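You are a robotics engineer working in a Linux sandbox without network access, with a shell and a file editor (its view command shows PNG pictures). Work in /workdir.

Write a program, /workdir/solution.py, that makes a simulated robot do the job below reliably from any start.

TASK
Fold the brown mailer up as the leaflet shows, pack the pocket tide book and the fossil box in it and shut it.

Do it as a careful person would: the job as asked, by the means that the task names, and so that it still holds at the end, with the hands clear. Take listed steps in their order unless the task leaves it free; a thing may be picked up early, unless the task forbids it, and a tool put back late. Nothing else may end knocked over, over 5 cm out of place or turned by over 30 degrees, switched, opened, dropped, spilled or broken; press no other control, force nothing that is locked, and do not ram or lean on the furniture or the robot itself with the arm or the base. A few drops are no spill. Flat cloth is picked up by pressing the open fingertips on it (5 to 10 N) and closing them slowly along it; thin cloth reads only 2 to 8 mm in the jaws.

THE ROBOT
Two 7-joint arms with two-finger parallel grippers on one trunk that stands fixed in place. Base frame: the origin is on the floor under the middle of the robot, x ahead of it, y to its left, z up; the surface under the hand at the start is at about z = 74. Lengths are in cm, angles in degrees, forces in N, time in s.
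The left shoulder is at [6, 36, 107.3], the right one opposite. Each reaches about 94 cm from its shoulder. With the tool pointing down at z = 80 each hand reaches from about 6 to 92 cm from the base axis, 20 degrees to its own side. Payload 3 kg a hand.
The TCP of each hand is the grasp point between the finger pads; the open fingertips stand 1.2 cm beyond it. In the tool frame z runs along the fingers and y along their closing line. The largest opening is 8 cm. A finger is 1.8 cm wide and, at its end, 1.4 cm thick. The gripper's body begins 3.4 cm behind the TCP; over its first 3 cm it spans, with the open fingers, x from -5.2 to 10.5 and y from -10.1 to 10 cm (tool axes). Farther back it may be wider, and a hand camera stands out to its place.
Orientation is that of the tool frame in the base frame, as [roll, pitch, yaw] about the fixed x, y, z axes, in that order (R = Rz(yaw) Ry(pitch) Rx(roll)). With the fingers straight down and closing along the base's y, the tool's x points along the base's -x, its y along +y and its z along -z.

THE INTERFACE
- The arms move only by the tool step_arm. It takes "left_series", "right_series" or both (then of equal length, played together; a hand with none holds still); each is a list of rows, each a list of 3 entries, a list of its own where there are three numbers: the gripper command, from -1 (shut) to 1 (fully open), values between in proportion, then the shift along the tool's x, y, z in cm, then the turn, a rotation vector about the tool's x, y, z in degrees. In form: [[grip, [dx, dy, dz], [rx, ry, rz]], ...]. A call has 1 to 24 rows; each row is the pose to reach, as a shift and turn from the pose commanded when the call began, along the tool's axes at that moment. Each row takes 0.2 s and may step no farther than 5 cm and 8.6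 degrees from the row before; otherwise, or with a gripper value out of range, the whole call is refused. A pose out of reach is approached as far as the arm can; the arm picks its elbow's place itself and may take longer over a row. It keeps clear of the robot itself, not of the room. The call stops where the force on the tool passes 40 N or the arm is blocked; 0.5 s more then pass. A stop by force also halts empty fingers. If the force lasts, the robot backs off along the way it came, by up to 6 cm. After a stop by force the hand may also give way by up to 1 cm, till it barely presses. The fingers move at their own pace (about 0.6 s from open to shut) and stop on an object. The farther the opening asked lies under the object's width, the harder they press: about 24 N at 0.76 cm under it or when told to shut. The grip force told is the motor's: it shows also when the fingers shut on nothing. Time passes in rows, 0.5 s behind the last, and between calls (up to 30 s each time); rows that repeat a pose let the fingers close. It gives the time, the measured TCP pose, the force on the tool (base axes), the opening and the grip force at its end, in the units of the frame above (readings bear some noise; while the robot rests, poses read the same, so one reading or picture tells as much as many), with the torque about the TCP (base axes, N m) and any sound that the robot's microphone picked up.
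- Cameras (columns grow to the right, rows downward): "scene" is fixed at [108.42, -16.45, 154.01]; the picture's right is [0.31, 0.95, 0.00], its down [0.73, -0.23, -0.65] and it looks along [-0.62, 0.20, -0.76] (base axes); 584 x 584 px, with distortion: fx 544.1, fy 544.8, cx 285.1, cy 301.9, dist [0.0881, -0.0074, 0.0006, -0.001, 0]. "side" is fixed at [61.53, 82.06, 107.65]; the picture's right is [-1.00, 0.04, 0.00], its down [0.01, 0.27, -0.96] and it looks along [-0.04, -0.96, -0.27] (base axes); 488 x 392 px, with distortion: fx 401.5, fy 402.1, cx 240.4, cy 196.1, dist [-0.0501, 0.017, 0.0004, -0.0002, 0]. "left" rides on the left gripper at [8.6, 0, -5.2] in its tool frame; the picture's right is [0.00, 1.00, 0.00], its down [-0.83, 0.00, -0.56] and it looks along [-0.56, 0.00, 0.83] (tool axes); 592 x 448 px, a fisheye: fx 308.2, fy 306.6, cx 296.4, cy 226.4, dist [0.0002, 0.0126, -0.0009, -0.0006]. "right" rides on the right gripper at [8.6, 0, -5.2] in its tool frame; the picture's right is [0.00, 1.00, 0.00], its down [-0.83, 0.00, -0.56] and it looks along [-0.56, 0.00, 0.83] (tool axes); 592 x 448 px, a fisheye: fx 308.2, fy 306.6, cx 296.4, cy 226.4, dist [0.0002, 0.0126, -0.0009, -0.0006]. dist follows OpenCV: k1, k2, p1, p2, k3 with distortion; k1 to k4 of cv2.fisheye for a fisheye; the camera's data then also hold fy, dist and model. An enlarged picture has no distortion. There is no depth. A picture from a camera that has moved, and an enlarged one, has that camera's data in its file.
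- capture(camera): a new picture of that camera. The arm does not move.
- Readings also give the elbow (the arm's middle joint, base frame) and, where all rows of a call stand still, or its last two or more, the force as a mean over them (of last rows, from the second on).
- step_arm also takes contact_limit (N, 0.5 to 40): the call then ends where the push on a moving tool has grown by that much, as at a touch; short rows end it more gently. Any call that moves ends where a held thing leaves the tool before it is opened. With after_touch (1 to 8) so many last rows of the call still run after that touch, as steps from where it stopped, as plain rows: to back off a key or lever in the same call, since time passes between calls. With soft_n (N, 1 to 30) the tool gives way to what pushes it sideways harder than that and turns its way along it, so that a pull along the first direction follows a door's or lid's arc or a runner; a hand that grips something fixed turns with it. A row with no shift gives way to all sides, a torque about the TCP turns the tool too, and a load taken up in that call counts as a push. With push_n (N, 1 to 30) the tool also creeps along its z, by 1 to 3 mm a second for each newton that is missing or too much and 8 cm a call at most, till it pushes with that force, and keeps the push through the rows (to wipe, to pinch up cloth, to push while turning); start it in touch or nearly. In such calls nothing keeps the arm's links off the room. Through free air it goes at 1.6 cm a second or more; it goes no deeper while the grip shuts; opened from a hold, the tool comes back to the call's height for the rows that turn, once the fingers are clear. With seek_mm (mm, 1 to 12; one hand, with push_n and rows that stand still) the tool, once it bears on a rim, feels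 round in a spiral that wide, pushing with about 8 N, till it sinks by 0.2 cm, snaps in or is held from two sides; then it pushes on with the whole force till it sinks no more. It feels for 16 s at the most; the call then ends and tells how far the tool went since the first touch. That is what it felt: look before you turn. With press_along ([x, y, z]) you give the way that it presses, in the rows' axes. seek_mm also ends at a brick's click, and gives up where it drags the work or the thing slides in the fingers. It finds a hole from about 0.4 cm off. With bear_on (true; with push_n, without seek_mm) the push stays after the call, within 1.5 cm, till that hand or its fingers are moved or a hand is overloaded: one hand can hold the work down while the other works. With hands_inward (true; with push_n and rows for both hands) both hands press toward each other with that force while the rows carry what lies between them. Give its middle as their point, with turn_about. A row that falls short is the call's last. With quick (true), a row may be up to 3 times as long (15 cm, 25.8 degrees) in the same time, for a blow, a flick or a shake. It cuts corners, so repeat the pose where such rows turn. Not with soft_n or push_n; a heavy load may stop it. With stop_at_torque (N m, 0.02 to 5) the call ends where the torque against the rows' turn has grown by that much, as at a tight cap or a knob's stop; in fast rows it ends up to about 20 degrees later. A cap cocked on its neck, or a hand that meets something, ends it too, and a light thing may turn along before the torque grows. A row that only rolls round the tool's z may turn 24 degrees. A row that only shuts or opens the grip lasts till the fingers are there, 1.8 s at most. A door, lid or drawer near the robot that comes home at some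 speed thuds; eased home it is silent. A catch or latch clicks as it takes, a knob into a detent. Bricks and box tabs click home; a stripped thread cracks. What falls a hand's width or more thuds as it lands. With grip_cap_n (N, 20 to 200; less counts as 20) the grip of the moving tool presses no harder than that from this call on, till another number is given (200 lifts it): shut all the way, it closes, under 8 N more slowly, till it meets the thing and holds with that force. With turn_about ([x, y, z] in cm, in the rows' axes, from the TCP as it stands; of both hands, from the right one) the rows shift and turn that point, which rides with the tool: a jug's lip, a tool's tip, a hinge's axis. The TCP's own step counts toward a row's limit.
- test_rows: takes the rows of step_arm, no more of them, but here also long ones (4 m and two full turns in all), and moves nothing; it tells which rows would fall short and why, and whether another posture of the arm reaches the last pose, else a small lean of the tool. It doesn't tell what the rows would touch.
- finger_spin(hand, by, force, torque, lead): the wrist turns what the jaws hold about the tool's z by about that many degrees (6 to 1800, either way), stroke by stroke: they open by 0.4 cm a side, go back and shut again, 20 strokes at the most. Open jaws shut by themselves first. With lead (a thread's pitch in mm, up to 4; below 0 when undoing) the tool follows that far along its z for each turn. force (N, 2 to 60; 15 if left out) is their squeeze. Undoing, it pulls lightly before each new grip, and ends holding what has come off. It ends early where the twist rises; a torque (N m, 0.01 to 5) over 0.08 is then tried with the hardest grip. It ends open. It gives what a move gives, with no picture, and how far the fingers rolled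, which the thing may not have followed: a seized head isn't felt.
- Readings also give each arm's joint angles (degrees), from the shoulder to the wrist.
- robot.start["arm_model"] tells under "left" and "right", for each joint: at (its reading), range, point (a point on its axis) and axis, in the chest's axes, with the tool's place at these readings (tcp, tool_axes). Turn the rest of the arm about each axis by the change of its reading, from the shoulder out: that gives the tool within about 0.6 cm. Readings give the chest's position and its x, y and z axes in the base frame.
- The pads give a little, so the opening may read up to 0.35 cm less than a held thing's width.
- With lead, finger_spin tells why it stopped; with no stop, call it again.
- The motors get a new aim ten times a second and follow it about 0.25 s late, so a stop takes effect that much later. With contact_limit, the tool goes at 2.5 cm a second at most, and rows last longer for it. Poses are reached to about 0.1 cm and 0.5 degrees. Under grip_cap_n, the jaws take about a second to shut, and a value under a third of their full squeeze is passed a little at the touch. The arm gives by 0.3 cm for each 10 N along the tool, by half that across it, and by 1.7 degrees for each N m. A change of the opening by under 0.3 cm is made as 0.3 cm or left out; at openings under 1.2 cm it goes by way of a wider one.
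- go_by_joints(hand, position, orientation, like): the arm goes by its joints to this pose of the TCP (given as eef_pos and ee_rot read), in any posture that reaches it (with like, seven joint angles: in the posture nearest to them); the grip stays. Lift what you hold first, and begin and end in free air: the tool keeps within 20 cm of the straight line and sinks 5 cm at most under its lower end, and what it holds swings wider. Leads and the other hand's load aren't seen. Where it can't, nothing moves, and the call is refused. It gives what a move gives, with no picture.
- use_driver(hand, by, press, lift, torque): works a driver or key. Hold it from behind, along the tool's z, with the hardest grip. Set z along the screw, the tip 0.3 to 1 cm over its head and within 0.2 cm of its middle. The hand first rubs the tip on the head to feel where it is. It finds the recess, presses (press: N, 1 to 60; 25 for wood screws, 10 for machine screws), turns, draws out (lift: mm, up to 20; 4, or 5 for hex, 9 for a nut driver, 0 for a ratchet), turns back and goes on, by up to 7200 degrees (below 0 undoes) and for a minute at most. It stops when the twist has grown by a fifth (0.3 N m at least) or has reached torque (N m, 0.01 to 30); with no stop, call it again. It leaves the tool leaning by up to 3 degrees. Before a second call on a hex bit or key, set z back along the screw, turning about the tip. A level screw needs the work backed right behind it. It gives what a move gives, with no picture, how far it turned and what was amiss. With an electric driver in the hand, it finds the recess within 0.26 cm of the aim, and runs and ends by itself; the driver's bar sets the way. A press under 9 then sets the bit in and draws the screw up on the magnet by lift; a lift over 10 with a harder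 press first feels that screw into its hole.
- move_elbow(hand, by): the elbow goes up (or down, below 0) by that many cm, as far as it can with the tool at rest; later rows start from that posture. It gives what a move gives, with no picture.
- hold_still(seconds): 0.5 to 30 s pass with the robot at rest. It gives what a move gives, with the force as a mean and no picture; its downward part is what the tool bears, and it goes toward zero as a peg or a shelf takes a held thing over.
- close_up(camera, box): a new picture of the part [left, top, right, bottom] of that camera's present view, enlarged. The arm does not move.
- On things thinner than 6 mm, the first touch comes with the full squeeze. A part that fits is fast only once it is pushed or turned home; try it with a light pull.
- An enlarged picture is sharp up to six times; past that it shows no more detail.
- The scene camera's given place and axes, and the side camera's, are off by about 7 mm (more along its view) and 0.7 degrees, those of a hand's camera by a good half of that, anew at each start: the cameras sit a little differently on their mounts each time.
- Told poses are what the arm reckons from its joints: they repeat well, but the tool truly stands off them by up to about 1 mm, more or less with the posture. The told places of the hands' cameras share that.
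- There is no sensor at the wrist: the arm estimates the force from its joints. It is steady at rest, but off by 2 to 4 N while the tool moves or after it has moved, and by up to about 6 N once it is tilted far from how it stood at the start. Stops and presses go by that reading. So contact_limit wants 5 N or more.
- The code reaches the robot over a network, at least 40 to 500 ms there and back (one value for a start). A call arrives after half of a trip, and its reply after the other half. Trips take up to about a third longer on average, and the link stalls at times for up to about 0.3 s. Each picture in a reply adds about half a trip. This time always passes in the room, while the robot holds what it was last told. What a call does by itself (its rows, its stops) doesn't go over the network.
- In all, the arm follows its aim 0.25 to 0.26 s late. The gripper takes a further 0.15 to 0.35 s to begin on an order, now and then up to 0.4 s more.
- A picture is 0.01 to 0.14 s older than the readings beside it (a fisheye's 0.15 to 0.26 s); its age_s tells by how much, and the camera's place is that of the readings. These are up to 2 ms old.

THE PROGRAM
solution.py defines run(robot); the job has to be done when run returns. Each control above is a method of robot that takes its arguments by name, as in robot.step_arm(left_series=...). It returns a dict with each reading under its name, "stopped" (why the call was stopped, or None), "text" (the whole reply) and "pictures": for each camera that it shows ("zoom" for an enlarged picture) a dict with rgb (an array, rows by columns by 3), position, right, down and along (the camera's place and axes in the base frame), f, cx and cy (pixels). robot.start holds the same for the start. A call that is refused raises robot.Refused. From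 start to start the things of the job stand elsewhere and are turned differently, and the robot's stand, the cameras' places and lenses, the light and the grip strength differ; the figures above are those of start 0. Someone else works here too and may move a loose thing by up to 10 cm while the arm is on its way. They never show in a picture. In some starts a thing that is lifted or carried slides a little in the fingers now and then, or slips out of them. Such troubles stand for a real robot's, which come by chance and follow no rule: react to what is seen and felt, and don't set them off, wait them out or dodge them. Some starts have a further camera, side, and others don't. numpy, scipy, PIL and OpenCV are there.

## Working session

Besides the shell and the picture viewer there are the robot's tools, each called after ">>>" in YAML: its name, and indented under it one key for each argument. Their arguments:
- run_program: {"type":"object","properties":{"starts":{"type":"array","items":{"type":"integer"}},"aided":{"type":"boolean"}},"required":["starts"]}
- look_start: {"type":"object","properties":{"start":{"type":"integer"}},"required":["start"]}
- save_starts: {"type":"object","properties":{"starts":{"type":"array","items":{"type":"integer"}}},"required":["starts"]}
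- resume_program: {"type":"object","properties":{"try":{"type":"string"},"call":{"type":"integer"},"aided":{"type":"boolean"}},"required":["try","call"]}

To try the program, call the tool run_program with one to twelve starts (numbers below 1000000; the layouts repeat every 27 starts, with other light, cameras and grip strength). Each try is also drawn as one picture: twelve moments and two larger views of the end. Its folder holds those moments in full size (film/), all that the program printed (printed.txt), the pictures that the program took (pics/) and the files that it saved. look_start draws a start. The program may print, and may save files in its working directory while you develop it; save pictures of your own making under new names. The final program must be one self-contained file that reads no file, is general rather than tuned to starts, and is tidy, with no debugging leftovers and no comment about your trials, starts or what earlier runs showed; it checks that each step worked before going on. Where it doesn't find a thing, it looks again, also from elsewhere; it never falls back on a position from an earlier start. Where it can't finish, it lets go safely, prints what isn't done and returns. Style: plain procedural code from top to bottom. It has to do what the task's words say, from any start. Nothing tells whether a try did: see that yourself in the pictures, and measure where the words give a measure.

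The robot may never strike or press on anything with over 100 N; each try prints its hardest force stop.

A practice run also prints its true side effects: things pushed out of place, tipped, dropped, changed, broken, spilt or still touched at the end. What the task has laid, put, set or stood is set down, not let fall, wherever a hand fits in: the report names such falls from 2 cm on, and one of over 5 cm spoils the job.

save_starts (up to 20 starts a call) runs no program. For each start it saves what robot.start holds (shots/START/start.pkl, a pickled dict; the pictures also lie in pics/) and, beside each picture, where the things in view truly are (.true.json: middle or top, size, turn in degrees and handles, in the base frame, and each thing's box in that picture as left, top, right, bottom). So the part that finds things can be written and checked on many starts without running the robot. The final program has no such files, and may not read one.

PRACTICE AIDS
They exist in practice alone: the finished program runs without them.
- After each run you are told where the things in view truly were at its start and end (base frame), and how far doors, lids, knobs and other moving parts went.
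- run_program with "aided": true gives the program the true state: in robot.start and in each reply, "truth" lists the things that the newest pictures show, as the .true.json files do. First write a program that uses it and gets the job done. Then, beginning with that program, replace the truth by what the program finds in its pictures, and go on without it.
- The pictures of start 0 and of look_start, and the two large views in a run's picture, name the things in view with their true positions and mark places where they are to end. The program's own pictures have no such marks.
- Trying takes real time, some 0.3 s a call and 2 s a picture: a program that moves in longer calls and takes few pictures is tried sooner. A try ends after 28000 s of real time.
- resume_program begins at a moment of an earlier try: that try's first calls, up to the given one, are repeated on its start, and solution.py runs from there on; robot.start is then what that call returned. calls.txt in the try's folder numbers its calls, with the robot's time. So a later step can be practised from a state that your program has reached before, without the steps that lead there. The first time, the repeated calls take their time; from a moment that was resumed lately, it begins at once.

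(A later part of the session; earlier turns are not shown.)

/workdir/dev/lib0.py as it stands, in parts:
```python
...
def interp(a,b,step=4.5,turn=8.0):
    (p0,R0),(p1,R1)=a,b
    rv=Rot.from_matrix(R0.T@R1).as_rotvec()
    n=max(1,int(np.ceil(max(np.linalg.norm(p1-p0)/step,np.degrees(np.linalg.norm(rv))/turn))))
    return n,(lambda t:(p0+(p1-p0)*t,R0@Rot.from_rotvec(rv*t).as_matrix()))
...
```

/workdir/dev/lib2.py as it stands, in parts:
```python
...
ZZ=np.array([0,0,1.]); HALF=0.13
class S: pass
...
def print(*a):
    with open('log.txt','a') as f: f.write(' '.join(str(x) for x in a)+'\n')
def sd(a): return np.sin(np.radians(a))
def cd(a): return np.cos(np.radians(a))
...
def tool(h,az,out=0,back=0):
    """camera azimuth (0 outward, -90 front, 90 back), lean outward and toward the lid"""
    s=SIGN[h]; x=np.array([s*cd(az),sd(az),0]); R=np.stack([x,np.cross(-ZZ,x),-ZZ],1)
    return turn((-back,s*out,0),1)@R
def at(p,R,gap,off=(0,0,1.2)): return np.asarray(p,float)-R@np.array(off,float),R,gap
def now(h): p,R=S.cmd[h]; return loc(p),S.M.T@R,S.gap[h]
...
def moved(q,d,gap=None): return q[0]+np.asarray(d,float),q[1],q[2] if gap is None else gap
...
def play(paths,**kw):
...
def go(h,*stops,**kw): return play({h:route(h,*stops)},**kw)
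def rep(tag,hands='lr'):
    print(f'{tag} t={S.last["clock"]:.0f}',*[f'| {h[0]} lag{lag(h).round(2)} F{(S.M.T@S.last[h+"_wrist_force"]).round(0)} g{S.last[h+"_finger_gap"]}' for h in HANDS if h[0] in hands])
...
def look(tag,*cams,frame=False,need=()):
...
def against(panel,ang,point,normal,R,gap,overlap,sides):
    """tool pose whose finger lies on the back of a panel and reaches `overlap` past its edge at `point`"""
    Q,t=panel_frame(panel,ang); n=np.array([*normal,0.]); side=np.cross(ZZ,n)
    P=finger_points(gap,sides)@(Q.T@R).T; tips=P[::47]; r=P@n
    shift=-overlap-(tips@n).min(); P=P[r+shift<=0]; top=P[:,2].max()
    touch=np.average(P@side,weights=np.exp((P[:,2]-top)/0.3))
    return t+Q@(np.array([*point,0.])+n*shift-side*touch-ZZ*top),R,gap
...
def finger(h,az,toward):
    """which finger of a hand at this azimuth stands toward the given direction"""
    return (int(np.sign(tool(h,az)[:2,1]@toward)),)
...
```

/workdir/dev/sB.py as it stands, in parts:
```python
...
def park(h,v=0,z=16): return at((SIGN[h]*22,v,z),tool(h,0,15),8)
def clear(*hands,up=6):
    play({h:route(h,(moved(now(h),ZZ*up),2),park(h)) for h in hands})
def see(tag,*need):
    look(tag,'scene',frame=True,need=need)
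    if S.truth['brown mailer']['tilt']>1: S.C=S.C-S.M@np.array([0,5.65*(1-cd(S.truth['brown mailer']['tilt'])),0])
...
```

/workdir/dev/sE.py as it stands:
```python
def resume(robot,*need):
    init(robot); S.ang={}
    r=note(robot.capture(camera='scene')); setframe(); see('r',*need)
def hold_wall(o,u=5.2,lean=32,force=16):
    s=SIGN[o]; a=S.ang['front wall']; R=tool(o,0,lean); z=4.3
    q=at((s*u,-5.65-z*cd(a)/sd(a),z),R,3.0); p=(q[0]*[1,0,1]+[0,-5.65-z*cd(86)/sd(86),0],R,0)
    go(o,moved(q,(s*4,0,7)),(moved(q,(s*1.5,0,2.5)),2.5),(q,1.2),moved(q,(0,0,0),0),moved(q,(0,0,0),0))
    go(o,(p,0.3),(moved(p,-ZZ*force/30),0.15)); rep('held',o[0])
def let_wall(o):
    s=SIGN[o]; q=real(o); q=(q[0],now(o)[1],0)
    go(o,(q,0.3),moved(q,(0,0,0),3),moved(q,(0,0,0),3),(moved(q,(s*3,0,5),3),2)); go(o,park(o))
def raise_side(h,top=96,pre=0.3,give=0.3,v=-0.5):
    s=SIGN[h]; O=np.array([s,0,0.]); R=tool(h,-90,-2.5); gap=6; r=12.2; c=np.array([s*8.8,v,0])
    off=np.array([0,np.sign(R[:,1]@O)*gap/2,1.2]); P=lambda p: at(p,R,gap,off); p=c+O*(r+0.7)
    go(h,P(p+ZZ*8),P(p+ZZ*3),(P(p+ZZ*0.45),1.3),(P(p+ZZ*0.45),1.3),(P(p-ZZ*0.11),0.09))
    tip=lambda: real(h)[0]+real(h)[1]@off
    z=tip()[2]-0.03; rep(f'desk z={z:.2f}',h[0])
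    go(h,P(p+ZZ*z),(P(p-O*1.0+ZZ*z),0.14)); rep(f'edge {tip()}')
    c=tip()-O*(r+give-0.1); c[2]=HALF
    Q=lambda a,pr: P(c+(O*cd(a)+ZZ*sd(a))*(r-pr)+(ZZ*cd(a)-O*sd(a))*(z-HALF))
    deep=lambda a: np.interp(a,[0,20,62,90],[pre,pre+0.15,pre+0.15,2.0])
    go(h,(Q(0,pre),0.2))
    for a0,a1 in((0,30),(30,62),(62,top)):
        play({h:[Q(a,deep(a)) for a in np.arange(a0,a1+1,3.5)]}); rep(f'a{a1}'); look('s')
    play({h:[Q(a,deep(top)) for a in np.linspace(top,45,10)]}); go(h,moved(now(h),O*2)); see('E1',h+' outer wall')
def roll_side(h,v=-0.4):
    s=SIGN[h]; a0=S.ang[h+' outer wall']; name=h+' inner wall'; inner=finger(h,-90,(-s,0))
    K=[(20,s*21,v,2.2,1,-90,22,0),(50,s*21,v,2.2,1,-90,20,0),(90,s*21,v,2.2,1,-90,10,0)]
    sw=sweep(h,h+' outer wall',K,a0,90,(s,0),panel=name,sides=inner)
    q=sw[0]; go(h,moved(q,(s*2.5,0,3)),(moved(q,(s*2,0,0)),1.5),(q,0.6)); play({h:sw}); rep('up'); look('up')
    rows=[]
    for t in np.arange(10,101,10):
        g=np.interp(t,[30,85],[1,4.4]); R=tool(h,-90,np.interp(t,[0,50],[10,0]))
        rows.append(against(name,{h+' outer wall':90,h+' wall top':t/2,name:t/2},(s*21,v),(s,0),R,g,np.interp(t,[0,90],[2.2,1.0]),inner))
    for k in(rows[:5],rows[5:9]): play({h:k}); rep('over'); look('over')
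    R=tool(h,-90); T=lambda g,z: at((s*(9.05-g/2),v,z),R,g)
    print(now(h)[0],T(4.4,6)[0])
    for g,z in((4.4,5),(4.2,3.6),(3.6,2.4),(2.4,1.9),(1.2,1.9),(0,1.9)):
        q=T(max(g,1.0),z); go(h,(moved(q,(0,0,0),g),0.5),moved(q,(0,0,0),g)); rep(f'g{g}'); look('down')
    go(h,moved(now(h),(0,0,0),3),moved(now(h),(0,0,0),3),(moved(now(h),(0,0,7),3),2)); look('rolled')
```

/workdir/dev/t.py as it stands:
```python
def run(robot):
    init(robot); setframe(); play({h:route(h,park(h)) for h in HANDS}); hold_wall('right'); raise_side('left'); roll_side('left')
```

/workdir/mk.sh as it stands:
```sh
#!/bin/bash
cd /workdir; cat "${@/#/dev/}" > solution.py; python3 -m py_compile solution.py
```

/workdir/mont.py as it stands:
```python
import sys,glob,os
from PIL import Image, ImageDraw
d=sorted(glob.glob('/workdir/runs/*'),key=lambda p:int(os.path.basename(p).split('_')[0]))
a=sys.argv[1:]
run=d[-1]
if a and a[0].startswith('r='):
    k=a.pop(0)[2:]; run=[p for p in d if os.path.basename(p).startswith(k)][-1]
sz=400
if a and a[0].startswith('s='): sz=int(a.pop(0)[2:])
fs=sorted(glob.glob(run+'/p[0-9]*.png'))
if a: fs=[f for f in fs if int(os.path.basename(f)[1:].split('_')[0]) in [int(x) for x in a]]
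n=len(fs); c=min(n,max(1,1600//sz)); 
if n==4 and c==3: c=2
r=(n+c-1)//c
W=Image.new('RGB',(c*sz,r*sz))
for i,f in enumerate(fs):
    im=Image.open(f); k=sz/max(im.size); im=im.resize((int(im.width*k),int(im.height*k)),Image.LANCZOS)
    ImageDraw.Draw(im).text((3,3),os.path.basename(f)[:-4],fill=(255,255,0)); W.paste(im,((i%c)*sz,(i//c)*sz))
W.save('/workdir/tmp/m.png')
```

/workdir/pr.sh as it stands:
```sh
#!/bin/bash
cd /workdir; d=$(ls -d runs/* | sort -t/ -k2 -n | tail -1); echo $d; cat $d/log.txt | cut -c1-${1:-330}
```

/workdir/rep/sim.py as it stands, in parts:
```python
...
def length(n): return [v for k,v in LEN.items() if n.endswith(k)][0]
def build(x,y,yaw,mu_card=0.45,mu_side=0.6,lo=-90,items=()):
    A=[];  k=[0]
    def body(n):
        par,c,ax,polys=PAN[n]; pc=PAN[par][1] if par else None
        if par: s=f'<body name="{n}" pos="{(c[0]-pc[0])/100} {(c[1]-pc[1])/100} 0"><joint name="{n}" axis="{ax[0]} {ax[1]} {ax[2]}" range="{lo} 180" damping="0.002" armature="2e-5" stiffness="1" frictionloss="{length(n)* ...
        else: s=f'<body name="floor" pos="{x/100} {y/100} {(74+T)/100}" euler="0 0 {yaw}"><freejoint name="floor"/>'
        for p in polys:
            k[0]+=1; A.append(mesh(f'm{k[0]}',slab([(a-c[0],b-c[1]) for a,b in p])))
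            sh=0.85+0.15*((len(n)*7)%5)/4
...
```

View /workdir/tmp/m.png

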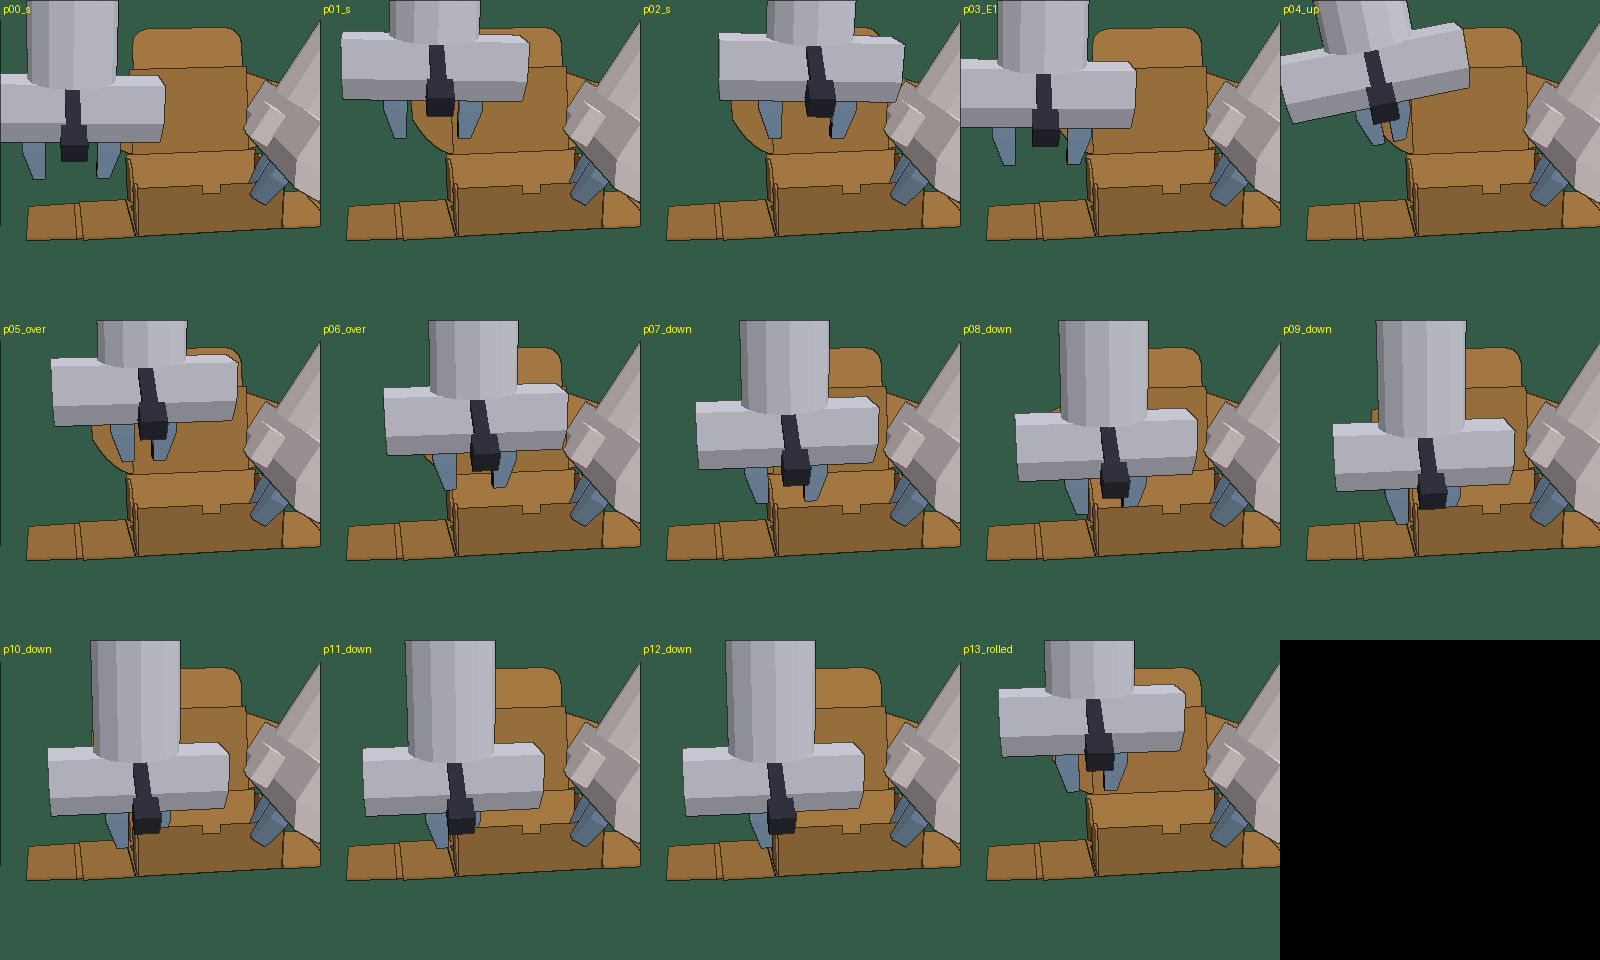

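```bash
cd /workdir && python3 - <<'E'
s=open('dev/sE.py').read()
s=s.replace("R=tool(h,-90,-2.5); gap=6;","R=tool(h,-90,3.5); gap=5;")
s=s.replace("""    Q=lambda a,pr: P(c+(O*cd(a)+ZZ*sd(a))*(r-pr)+(ZZ*cd(a)-O*sd(a))*(z-HALF))
    deep""","""    Q=lambda a,pr: P(c+(O*cd(a)+ZZ*sd(a))*(r-pr)+(ZZ*cd(a)-O*sd(a))*(z-HALF))
    deep""")
s=s.replace("P(p-ZZ*0.11),0.09","P(p-ZZ*0.03),0.09")
open('dev/sE.py','w').write(s)
E
./mk.sh lib2.py sB.py sE.py t.py; python3 rep/go.py "pre=dict(front_wall=82,back_wall=80,left_front_ear=91,left_back_ear=91,right_front_ear=91,right_back_ear=91)" "view=dict(az=262,el=18,half=19,centre=(-5,0,7))"
```

```text
held t=8 | r lag[ 0.   -0.02  0.55] F[-0. -1. 15.] g0.26
desk z=0.06 t=13 | l lag[-0.    0.    0.11] F[0. 0. 3.] g5.0
  !! HIT near left_body~left back ear 0.5
edge [-20.92  -0.48   0.09] t=15 | l lag[-0.22  0.02  0.02] F[-6.  1.  1.] g5.1 | r lag[ 0.03 -0.02  0.42] F[ 1. -1. 12.] g0.26
  !! HIT near left_body~left back ear 0.5, near left_body~left front ear 0.6
  !! HIT near left_body~left back ear 0.5, near left_body~left front ear 0.6
a30 t=18 | l lag[-0.2   0.03  0.04] F[-6.  1.  1.] g5.09 | r lag[ 0.19 -0.03  0.37] F[ 5. -1. 10.] g0.26
  [0 s] M[ 0.22 -0.3   0.13] y-98.1 t0 b=74 f=90 LbE=91 LfE=91 Li=12 Lo=15 Ltop=13 RbE=91 RfE=91
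a62 t=21 | l lag[-0.14  0.    0.13] F[-4.  0.  4.] g5.06 | r lag[ 0.18 -0.02  0.34] F[ 5. -1.  9.] g0.26
  [1 s] M[ 0.22 -0.3   0.13] y-98.1 t0 b=74 f=90 LbE=91 LfE=91 Li=12 Lo=49 Ltop=13 RbE=91 RfE=91
a96 t=23 | l lag[-0.  0.  0.] F[-0.  0.  0.] g5.0 | r lag[ 0.1  -0.03  0.31] F[ 3. -1.  9.] g0.26
  [2 s] M[ 0.14 -0.32  0.13] y-98.0 t0 b=74 f=90 LbE=91 LfE=91 Lo=14 Ltop=14 RbE=91 RfE=91
  [3 E1] M[ 0.12 -0.34  0.13] y-98.0 t0 b=74 f=90 LbE=91 LfE=91 Lo=14 Ltop=14 RbE=91 RfE=91 ?
up t=33 | l lag[-0.07  0.01  0.01] F[-2.  0.  0.] g0.97 | r lag[ 0.08 -0.02  0.23] F[ 2. -1.  6.] g0.26
  [4 up] M[0.04 0.03 0.13] y-98.1 t0 b=73 f=90 LbE=91 LfE=91 Li=7 Lo=69 Ltop=35 RbE=91 RfE=91
over t=34 | l lag[-0.04 -0.    0.08] F[-1. -0.  2.] g2.22 | r lag[ 0.07 -0.02  0.21] F[ 2. -0.  6.] g0.26
  [5 over] M[0.03 0.05 0.13] y-98.1 t0 b=73 f=90 LbE=91 LfE=91 Li=8 Lo=91 Ltop=38 RbE=91 RfE=91
over t=36 | l lag[-0.05 -0.01  0.12] F[-1. -0.  3.] g4.38 | r lag[ 0.07 -0.01  0.21] F[ 2. -0.  6.] g0.26
  [6 over] M[0.04 0.06 0.13] y-98.1 t0 b=73 f=90 LbE=96 LfE=91 Li=23 Lo=91 Ltop=63 RbE=91 RfE=91
[-5.86 -0.4   7.8 ] [-6.85 -0.4   7.2 ]
g4.4 t=37 | l lag[ 0.12 -0.    1.2 ] F[ 3. -0. 34.] g4.42 | r lag[ 0.06 -0.01  0.2 ] F[ 2. -0.  5.] g0.26
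  [7 down] M[0.03 0.05 0.13] y-98.1 t0 b=74 f=90 LbE=86 LfE=91 Li=18 Lo=83 Ltop=80 RbE=91 RfE=91
  !! force
g4.2 t=38 | l lag[0. 0. 0.] F[ 2. -0. 61.] g4.31 | r lag[0. 0. 0.] F[ 2. -0.  5.] g0.26
  [8 down] M[0.03 0.05 0.13] y-98.1 t0 b=74 f=90 LbE=86 LfE=91 Li=19 Lo=82 Ltop=82 RbE=91 RfE=91
  !! force
g3.6 t=39 | l lag[0. 0. 0.] F[ 1. -0. 60.] g4.31 | r lag[0. 0. 0.] F[ 2. -0.  5.] g0.26
  [9 down] M[0.03 0.05 0.13] y-98.1 t0 b=75 f=90 LbE=86 LfE=91 Li=19 Lo=82 Ltop=82 RbE=91 RfE=91
  !! force
g2.4 t=39 | l lag[0. 0. 0.] F[ 0. -0. 60.] g4.32 | r lag[0. 0. 0.] F[ 2. -0.  5.] g0.26
  [10 down] M[0.03 0.05 0.13] y-98.1 t0 b=75 f=90 LbE=86 LfE=91 Li=19 Lo=82 Ltop=82 RbE=91 RfE=91
  !! force
g1.2 t=40 | l lag[0. 0. 0.] F[-0. -0. 60.] g4.32 | r lag[0. 0. 0.] F[ 2. -0.  5.] g0.26
  [11 down] M[0.03 0.05 0.13] y-98.1 t0 b=75 f=90 LbE=86 LfE=91 Li=19 Lo=82 Ltop=82 RbE=91 RfE=91
  !! force
g0 t=40 | l lag[0. 0. 0.] F[-1. -0. 60.] g4.32 | r lag[0. 0. 0.] F[ 2. -0.  5.] g0.26
  [12 down] M[0.03 0.05 0.13] y-98.1 t0 b=76 f=90 LbE=86 LfE=91 Li=18 Lo=82 Ltop=83 RbE=91 RfE=91
  !! force
  [13 rolled] M[0.03 0.05 0.13] y-98.1 t0 b=76 f=90 LbE=86 LfE=91 Li=18 Lo=82 Ltop=83 RbE=91 RfE=91

sim 41s real 12s peak 61N
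```

View /workdir/tmp/m.png

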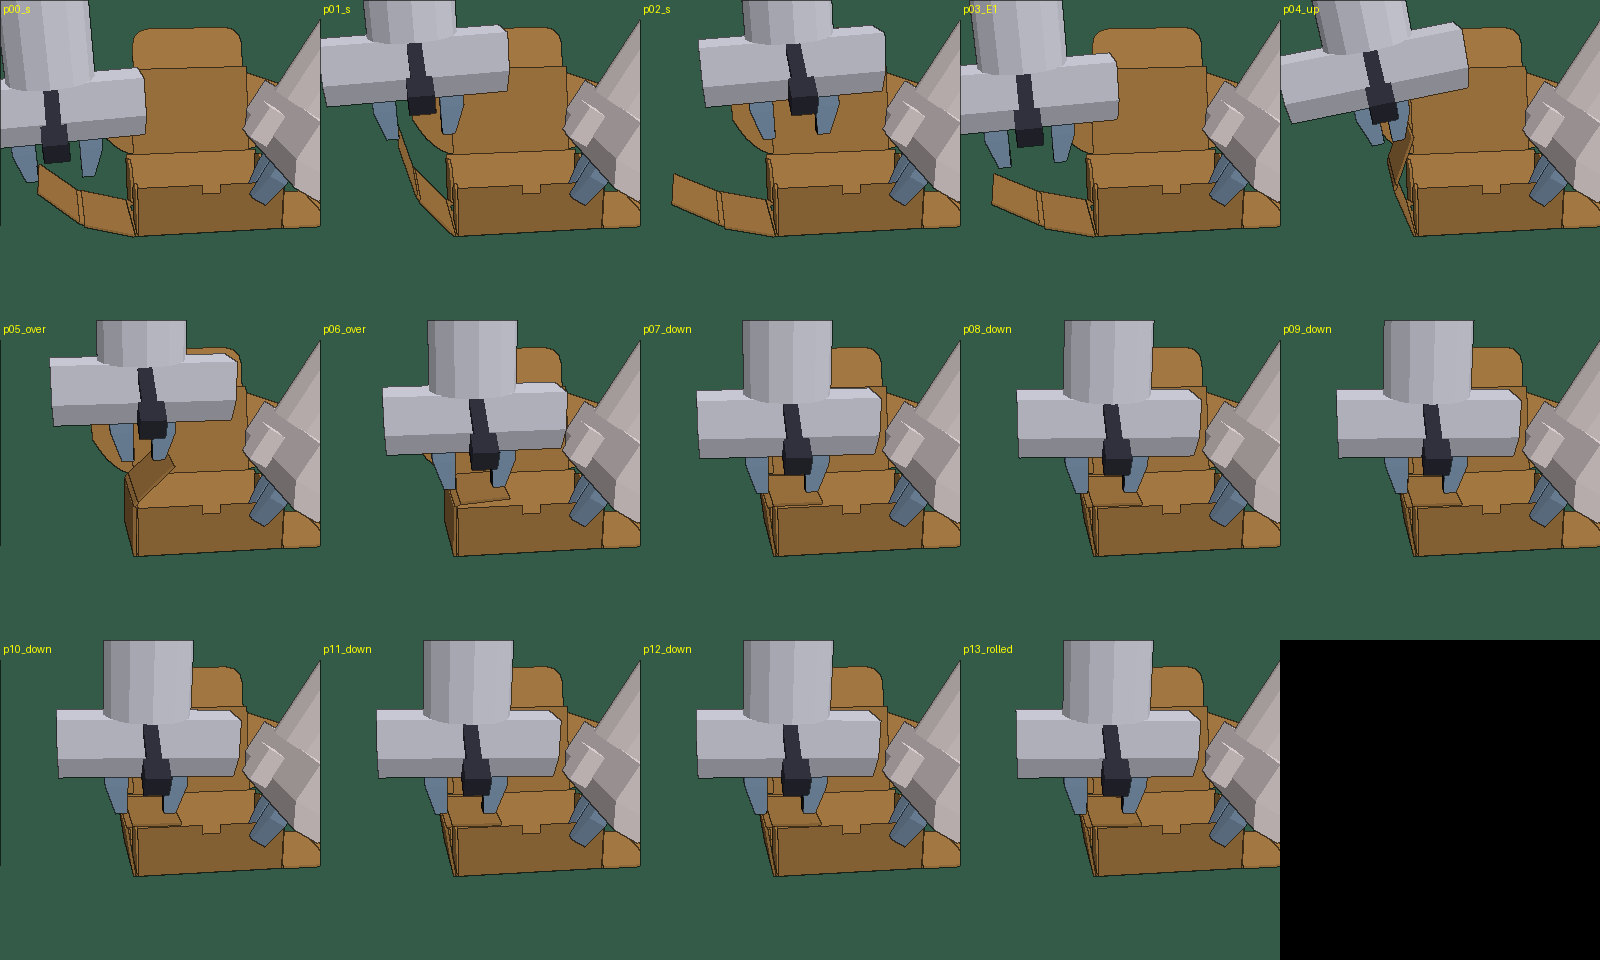

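```bash
cd /workdir && sed -i 's/mu_side=0.6,lo=-90/mu_side=0.6,lo=-5/' rep/sim.py && python3 - <<'E'
s=open('dev/sE.py').read()
i=s.index('def roll_side')
s=s[:i]+'''def roll_side(h,v=-0.4):
    s=SIGN[h]; a0=S.ang[h+' outer wall']; name=h+' inner wall'; inner=finger(h,-90,(-s,0))
    K=[(0,s*21,v,1.8,1,-90,22,0),(50,s*21,v,1.8,1,-90,20,0),(90,s*21,v,1.8,1,-90,10,0)]
    t0,i0=S.ang.get(h+' wall top',0),S.ang.get(name,0); rows=[]
    for k in np.linspace(0,1,13):
        a={h+' outer wall':a0+(90-a0)*k,h+' wall top':t0+(38-t0)*k,name:i0+(8-i0)*k}
        rows.append(against(name,a,(s*21,v),(s,0),tool(h,-90,np.interp(k,[0.3,1],[22,5])),1.5,1.8,inner))
    q=rows[0]; go(h,moved(q,(s*2.5,0,3)),(moved(q,(s*2,0,0)),1.5),(q,0.6)); play({h:rows}); rep('up'); look('up')
    R=tool(h,-90); rows=[]
    T=lambda a,outer,r=4.0: (lambda u: at((s*(u+outer)/2,v,5.98+r*sd(a)),R,outer-u))(8.1-r*cd(a))
    print(now(h)[0],T(50,10.6)[0])
    for k in ([(40,10.6),(25,10.6),(10,10.6)],[(0,10.6),(-10,10.6),(-20,10.4)],[(-25,9.3)],[(-35,9.2),(-45,9.1),(-55,9.1)],[(-65,9.1),(-75,9.1)]):
        play({h:[T(*x) for x in k+k[-1:]]}); rep(f'{k[-1]}'); look('over')
    q=at((s*8.5,v,2.0),R,0); go(h,q,q,q); rep('shut'); look('shut')
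    go(h,moved(now(h),(0,0,0),3),moved(now(h),(0,0,0),3),(moved(now(h),(0,0,7),3),2)); look('rolled')
'''
open('dev/sE.py','w').write(s)
E
./mk.sh lib2.py sB.py sE.py t.py; python3 rep/go.py "pre=dict(front_wall=82,back_wall=80,left_front_ear=91,left_back_ear=91,right_front_ear=91,right_back_ear=91)" "view=dict(az=262,el=28,half=14,centre=(-5,0,7))" | tail -n +12
```

```text
  [2 s] M[ 0.14 -0.32  0.13] y-98.0 t0 b=74 f=90 LbE=91 LfE=91 Lo=14 Ltop=14 RbE=91 RfE=91
  [3 E1] M[ 0.12 -0.34  0.13] y-98.0 t0 b=74 f=90 LbE=91 LfE=91 Lo=14 Ltop=14 RbE=91 RfE=91 ?
up t=32 | l lag[-0.07  0.01  0.03] F[-2.  0.  1.] g1.47 | r lag[ 0.07 -0.02  0.24] F[ 2. -0.  6.] g0.26
  [4 up] M[0.02 0.04 0.13] y-98.1 t0 b=74 f=90 LbE=92 LfE=91 Li=7 Lo=91 Ltop=35 RbE=91 RfE=91
[-7.15 -0.4  11.06] [-8.06 -0.4  10.24]
(10, 10.6) t=33 | l lag[-0.07 -0.    0.12] F[-2. -0.  3.] g6.41 | r lag[ 0.07 -0.02  0.23] F[ 2. -1.  6.] g0.26
  [5 over] M[0.03 0.03 0.13] y-98.1 t0 b=74 f=90 LbE=96 LfE=90 Li=20 Lo=92 Ltop=64 RbE=91 RfE=91
(-20, 10.4) t=35 | l lag[-0.05 -0.01  0.2 ] F[-1. -0.  5.] g6.04 | r lag[ 0.06 -0.02  0.22] F[ 2. -1.  6.] g0.26
  [6 over] M[0.03 0.03 0.13] y-98.1 t0 b=74 f=90 LbE=97 LfE=90 Li=44 Lo=92 Ltop=68 RbE=91 RfE=91
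(-25, 9.3) t=36 | l lag[ 0.02 -0.    0.18] F[ 0. -0.  5.] g4.83 | r lag[ 0.06 -0.02  0.21] F[ 2. -1.  6.] g0.26
  [7 over] M[0.03 0.03 0.13] y-98.1 t0 b=74 f=90 LbE=93 LfE=90 Li=46 Lo=89 Ltop=71 RbE=91 RfE=91
(-55, 9.1) t=37 | l lag[ 0.01 -0.    0.2 ] F[ 0. -0.  6.] g3.38 | r lag[ 0.05 -0.02  0.2 ] F[ 2. -1.  6.] g0.26
  [8 over] M[0.02 0.03 0.13] y-98.1 t0 b=74 f=90 LbE=88 LfE=90 Li=77 Lo=88 Ltop=69 RbE=91 RfE=91
  !! HIT near left_body~left inner wall 0.6, near left_body~left wall top 0.5
(-75, 9.1) t=38 | l lag[ 0.06 -0.01  0.15] F[ 2. -0.  4.] g2.15 | r lag[ 0.02 -0.01  0.19] F[ 1. -0.  5.] g0.26
  [9 over] M[-0.03  0.04  0.13] y-98.0 t0 b=74 f=90 LbE=88 LfE=90 Li=97 Lo=88 Ltop=67 RbE=91 RfE=91
  !! HIT near left_body~left wall top 0.3, near left_body~left inner wall 0.4 left click
shut t=39 | l lag[-0.07  0.01  0.05] F[-2.  0.  1.] g0.94 | r lag[-0.02 -0.01  0.19] F[-1. -0.  5.] g0.26
  [10 shut] M[-0.07  0.04  0.13] y-98.0 t0 b=76 f=90 LbE=90 LfE=88 Li=98 Lo=89 Ltop=82 RbE=91 RfE=91
  !! HIT near left_body~left wall top 0.4, near left_body~left inner wall 0.6
  [11 rolled] M[-0.06  0.03  0.13] y-98.0 t0 b=79 f=90 LbE=89 LfE=88 Li=90 Lo=89 Ltop=88 RbE=91 RfE=91

sim 41s real 14s peak 30N
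```

View /workdir/tmp/m.png

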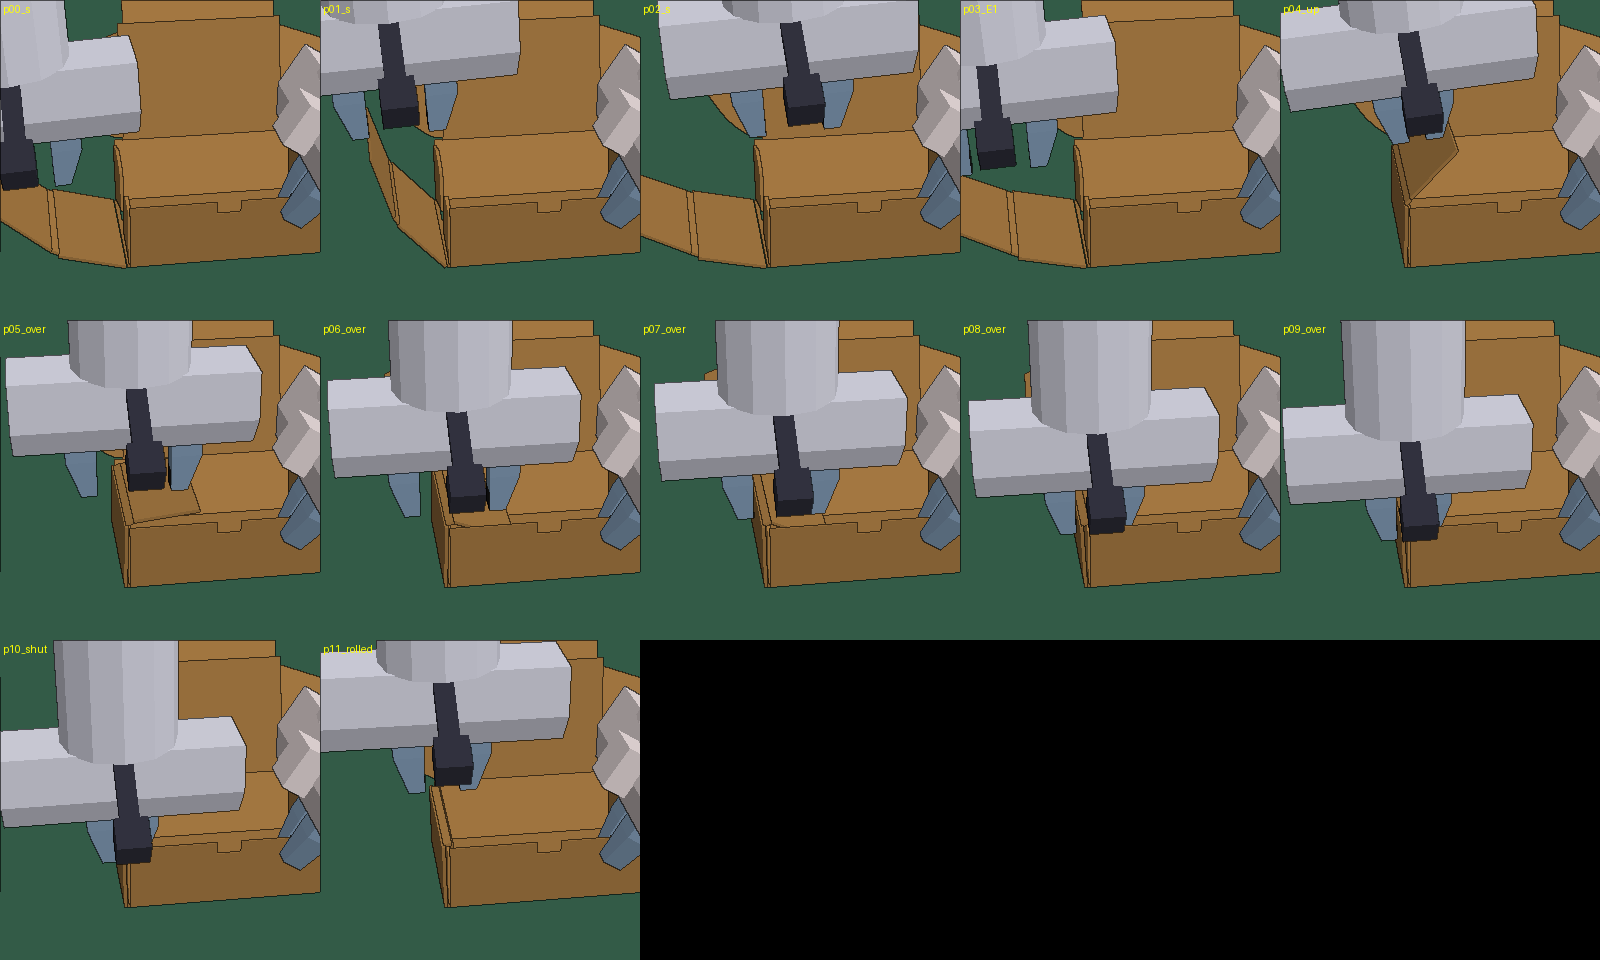

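```bash
cd /workdir && tail -2 runs/033_start0/calls.txt; head -3 runs/033_start0/calls.txt; cat > dev/t.py <<'E'
def run(robot):
    resume(robot); S.ang.update({'front wall':82,'back wall':80}); clear('right'); hold_wall('right'); see('h'); raise_side('left',top=62); roll_side('left'); go('left',park('left')); let_wall('right'); see('E')
E
python3 - <<'E'
s=open('dev/sE.py').read()
s=s.replace("for a0,a1 in((0,30),(30,62),(62,top)):","for a0,a1 in((0,30),(30,top)):")
s=s.replace("    play({h:[Q(a,deep(top)) for a in np.linspace(top,45,10)]}); go(h,moved(now(h),O*2)); see('E1',h+' outer wall')","    play({h:[Q(top,x) for x in (0,-0.4,-0.9,-1.5)]}); go(h,moved(now(h),O*8)); see('E1',h+' outer wall',h+' wall top',h+' inner wall')")
open('dev/sE.py','w').write(s)
E
./mk.sh lib2.py sB.py sE.py t.py
```

```text
159 332.3 s capture
160 332.9 s close_up
1 3.3 s step_arm
2 8.9 s step_arm
3 12.1 s step_arm
```

>>> resume_program:
  try: "033_start0"
  call: 160
  aided: true

```text
start 0: the program ran to its end; ended at 391 s after 38 calls; force stops 2, the hardest at 195 N; side effects: none; picture: runs/034_start0/film.png
truly, at the start (base frame, cm): brown mailer middle [49.6, 3.9, 74.1], turned -98.0 degrees; pocket tide book middle [64.6, 28.4, 75.6], turned 113.0 degrees; brown mailer inside top [50.0, 3.8, 74.3], turned -98.0 degrees; fossil box middle [55.1, -28.9, 75.6], turned -147.0 degrees; brown mailer left inner wall middle [52.2, 22.0, 74.1], turned to 0.0 degrees (shut 90.0, open 0.0); brown mailer left wall top middle [51.7, 18.8, 74.1], turned to 0.0 degrees (shut 90.0, open 0.0); brown mailer left outer wall middle [51.3, 15.5, 74.1], turned to -0.0 degrees (shut 90.0, open 0.0); brown mailer left back ear middle [59.5, 13.5, 74.1], turned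 to 0.0 degrees (shut 90.0, open 0.0); loan board middle [64.6, 28.4, 74.4], turned 29.0 degrees; brown mailer left front ear middle [42.8, 15.9, 74.1], turned to -0.0 degrees (shut 90.0, open 0.0); brown mailer left lid wing middle [67.9, 11.1, 74.1], turned to 0.0 degrees (shut 90.0, open 0.0); brown mailer right back ear middle [56.4, -8.2, 74.1], turned to 0.0 degrees (shut 90.0, open 0.0); brown mailer back wall middle [58.1, 2.6, 74.1], turned to -0.0 degrees (shut 90.0, open 0.0); brown mailer right lid wing middle [65.1, -8.4, 74.1], turned to 0.0 degrees (shut 90.0, open 0.0); brown mailer right inner wall middle [46.9, -14.3, 74.1], turned to 0.0 degrees (shut 90.0, open 0.0); brown mailer right wall top middle [47.4, -11.1, 74.1], turned to 0.0 degrees (shut 90.0, open 0.0)
truly, at the end (base frame, cm): brown mailer middle [50.2, 3.8, 74.1], turned -100.0 degrees; pocket tide book middle [64.6, 28.4, 75.6], turned 113.0 degrees; brown mailer inside top [50.6, 3.8, 74.3], turned -100.0 degrees; fossil box middle [55.1, -28.9, 75.6], turned -147.0 degrees; brown mailer right lid wing middle [56.8, -7.4, 85.3], turned to 0.0 degrees (shut 90.0, open 0.0); brown mailer left lid wing middle [60.2, 12.1, 85.3], turned to 0.0 degrees (shut 90.0, open 0.0); brown mailer left inner wall middle [53.4, 21.9, 74.2], turned to -0.6 degrees (shut 90.0, open 0.0); brown mailer right inner wall middle [47.0, -14.2, 74.2], turned to 0.4 degrees (shut 90.0, open 0.0); brown mailer left wall top middle [52.8, 18.7, 74.2], turned to 0.1 degrees (shut 90.0, open 0.0); brown mailer right wall top middle [47.5, -11.0, 74.2], turned to -0.4 degrees (shut 90.0, open 0.0); brown mailer left back ear middle [55.5, 11.5, 77.5], turned to 89.8 degrees (shut 90.0, open 0.0); brown mailer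 right back ear middle [52.6, -5.1, 77.5], turned to 92.2 degrees (shut 90.0, open 0.0); brown mailer left front ear middle [48.2, 12.8, 77.3], turned to 90.3 degrees (shut 90.0, open 0.0); brown mailer right front ear middle [45.2, -3.8, 77.3], turned to 91.7 degrees (shut 90.0, open 0.0); brown mailer left outer wall middle [52.2, 15.4, 74.2], turned to 0.7 degrees (shut 90.0, open 0.0); loan board middle [64.6, 28.4, 74.4], turned 29.0 degrees
truly, parts that move: brown mailer left inner wall turns from 90 (shut) to 0 (open) degrees: 0 at the start, -0.6 to 0.4 on the way, -0.6 at the end; brown mailer left wall top turns from 90 (shut) to 0 (open) degrees: 0 at the start, -0.4 to 0.1 on the way, 0.1 at the end; brown mailer left outer wall turns from 90 (shut) to 0 (open) degrees: -0 at the start, -0 to 0.8 on the way, 0.7 at the end; brown mailer left back ear turns from 90 (shut) to 0 (open) degrees: 0 at the start, 0 to 89.9 on the way, 89.8 at the end; brown mailer left front ear turns from 90 (shut) to 0 (open) degrees: -0 at the start, -0 to 91.8 on the way, 90.3 at the end; brown mailer left lid wing turns from 90 (shut) to 0 (open) degrees: 0 at the start, 0 to 0 on the way, 0 at the end; brown mailer right back ear turns from 90 (shut) to 0 (open) degrees: 0 at the start, 0 to 92.3 on the way, 92.2 at the end; brown mailer back wall turns from 90 (shut) to 0 (open) degrees: -0 at the start, -0 to 92.4 on the way, 75.3 at the end
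```

```bash
cd /workdir && ./pr.sh 200; python3 mont.py s=400
```

```text
runs/034_start0
  [0 r] M[0.  0.  0.1] y-100.0 t0 b=80 f=82 RbE=92 RfE=92 ?
held t=342 | r lag[-0.02 -0.   -0.55] F[ 4. -4. 15.] g0.28
  [1 h] M[ 0.05 -0.3   0.1 ] y-100.0 t0 b=78 f=90 LbE=90 LfE=92 RbE=92 RfE=92 ?
desk z=0.03 t=348 | l lag[0.11 0.   0.09] F[-0.  0.  1.] g5.0
edge [-20.99  -0.44   0.08] t=351 | l lag[-0.28  0.07  0.04] F[-9.  1.  1.] g5.18 | r lag[-0.03  0.01 -0.56] F[ 4. -3. 14.] g0.28
a30 t=354 | l lag[0.08 0.03 0.01] F[ 1. -0. -1.] g5.0 | r lag[ 0.11  0.05 -0.56] F[ 7. -2. 12.] g0.28
  [2 s] M[0.2  0.03 0.2 ] y-100.0 t0 b=78 f=90 LbE=90 LfE=92 RbE=92 RfE=92
a62 t=358 | l lag[0.03 0.06 0.02] F[ 1. -1. -2.] g5.0 | r lag[ 0.1   0.05 -0.57] F[ 7. -2. 12.] g0.28
  [3 s] M[0.2  0.03 0.1 ] y-100.0 t0 b=78 f=90 LbE=90 LfE=92 RbE=92 RfE=92
  [4 E1] M[0.2  0.03 0.2 ] y-100.0 t0 b=78 f=90 LfE=92 RbE=92 RfE=92 ?Lo
  !! stopped in row 5 (left hand): the force on the tool passed its limit at 195 N (the readings are from after the stop); the commanded pose is now the measured one
  !! stopped in row 2 (left hand): the force on the tool passed its limit at 51 N (the readings are from after the stop); the commanded pose is now the measured one
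up t=365 | l lag[0. 0. 0.] F[ 2. -3.  6.] g1.44 | r lag[0. 0. 0.] F[ 2. -1.  1.] g0.28
  [5 up] M[0.  0.  0.2] y-100.0 t0 b=78 f=90 LfE=92 RbE=92 RfE=92
[-23.84  -0.37   1.84] [-8.06 -0.4  10.24]
(10, 10.6) t=368 | l lag[-0.04  0.02 -0.  ] F[ 1. -1. -0.] g6.4 | r lag[-0.02  0.03 -0.02] F[ 3.  0. -3.] g0.28
  [6 over] M[-0.02  0.1   0.2 ] y-100.0 t0 b=77 f=90 LbE=90 LfE=92 RbE=92 RfE=92
(-20, 10.4) t=371 | l lag[ 0.01  0.04 -0.04] F[-0. -1. -1.] g6.12 | r lag[-0.02  0.03 -0.01] F[ 2. -0. -2.] g0.28
  [7 over] M[-0.02  0.1   0.2 ] y-100.0 t0 b=76 f=90 LbE=90 LfE=92 RbE=92 RfE=92
(-25, 9.3) t=372 | l lag[-0.03  0.   -0.03] F[ 0. -0. -1.] g4.79 | r lag[-0.02  0.03 -0.01] F[ 3. -0. -2.] g0.28
  [8 over] M[-0.02  0.1   0.2 ] y-100.0 t0 b=76 f=90 LbE=90 LfE=92 RbE=92 RfE=92
(-55, 9.1) t=375 | l lag[ 0.06  0.04 -0.07] F[-0. -0.  0.] g3.29 | r lag[-0.02  0.03 -0.01] F[ 3. -0. -2.] g0.28
  [9 over] M[-0.02  0.1   0.2 ] y-100.0 t0 b=76 f=90 LbE=90 LfE=92 RbE=92 RfE=92
(-75, 9.1) t=377 | l lag[-0.01  0.04 -0.07] F[-1. -0. -1.] g2.06 | r lag[-0.02  0.03 -0.01] F[ 3. -0. -2.] g0.28
  [10 over] M[-0.02  0.1   0.2 ] y-100.0 t0 b=76 f=90 LbE=90 LfE=92 RbE=92 RfE=92
shut t=379 | l lag[-0.    0.03 -0.06] F[ 0. -0. -0.] g0.28 | r lag[ 0.    0.03 -0.02] F[ 3. -0. -1.] g0.28
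  [11 shut] M[-0.02  0.1   0.2 ] y-100.0 t0 b=76 f=90 LbE=90 LfE=90 RbE=92 RfE=92
  [12 rolled] M[-0.02  0.1   0.2 ] y-100.0 t0 b=76 f=90 LbE=90 LfE=90 RbE=92 RfE=92
  [13 E] M[-0.02  0.1   0.1 ] y-100.0 t0 LbE=90 LfE=90 RbE=92 RfE=92 ?
```

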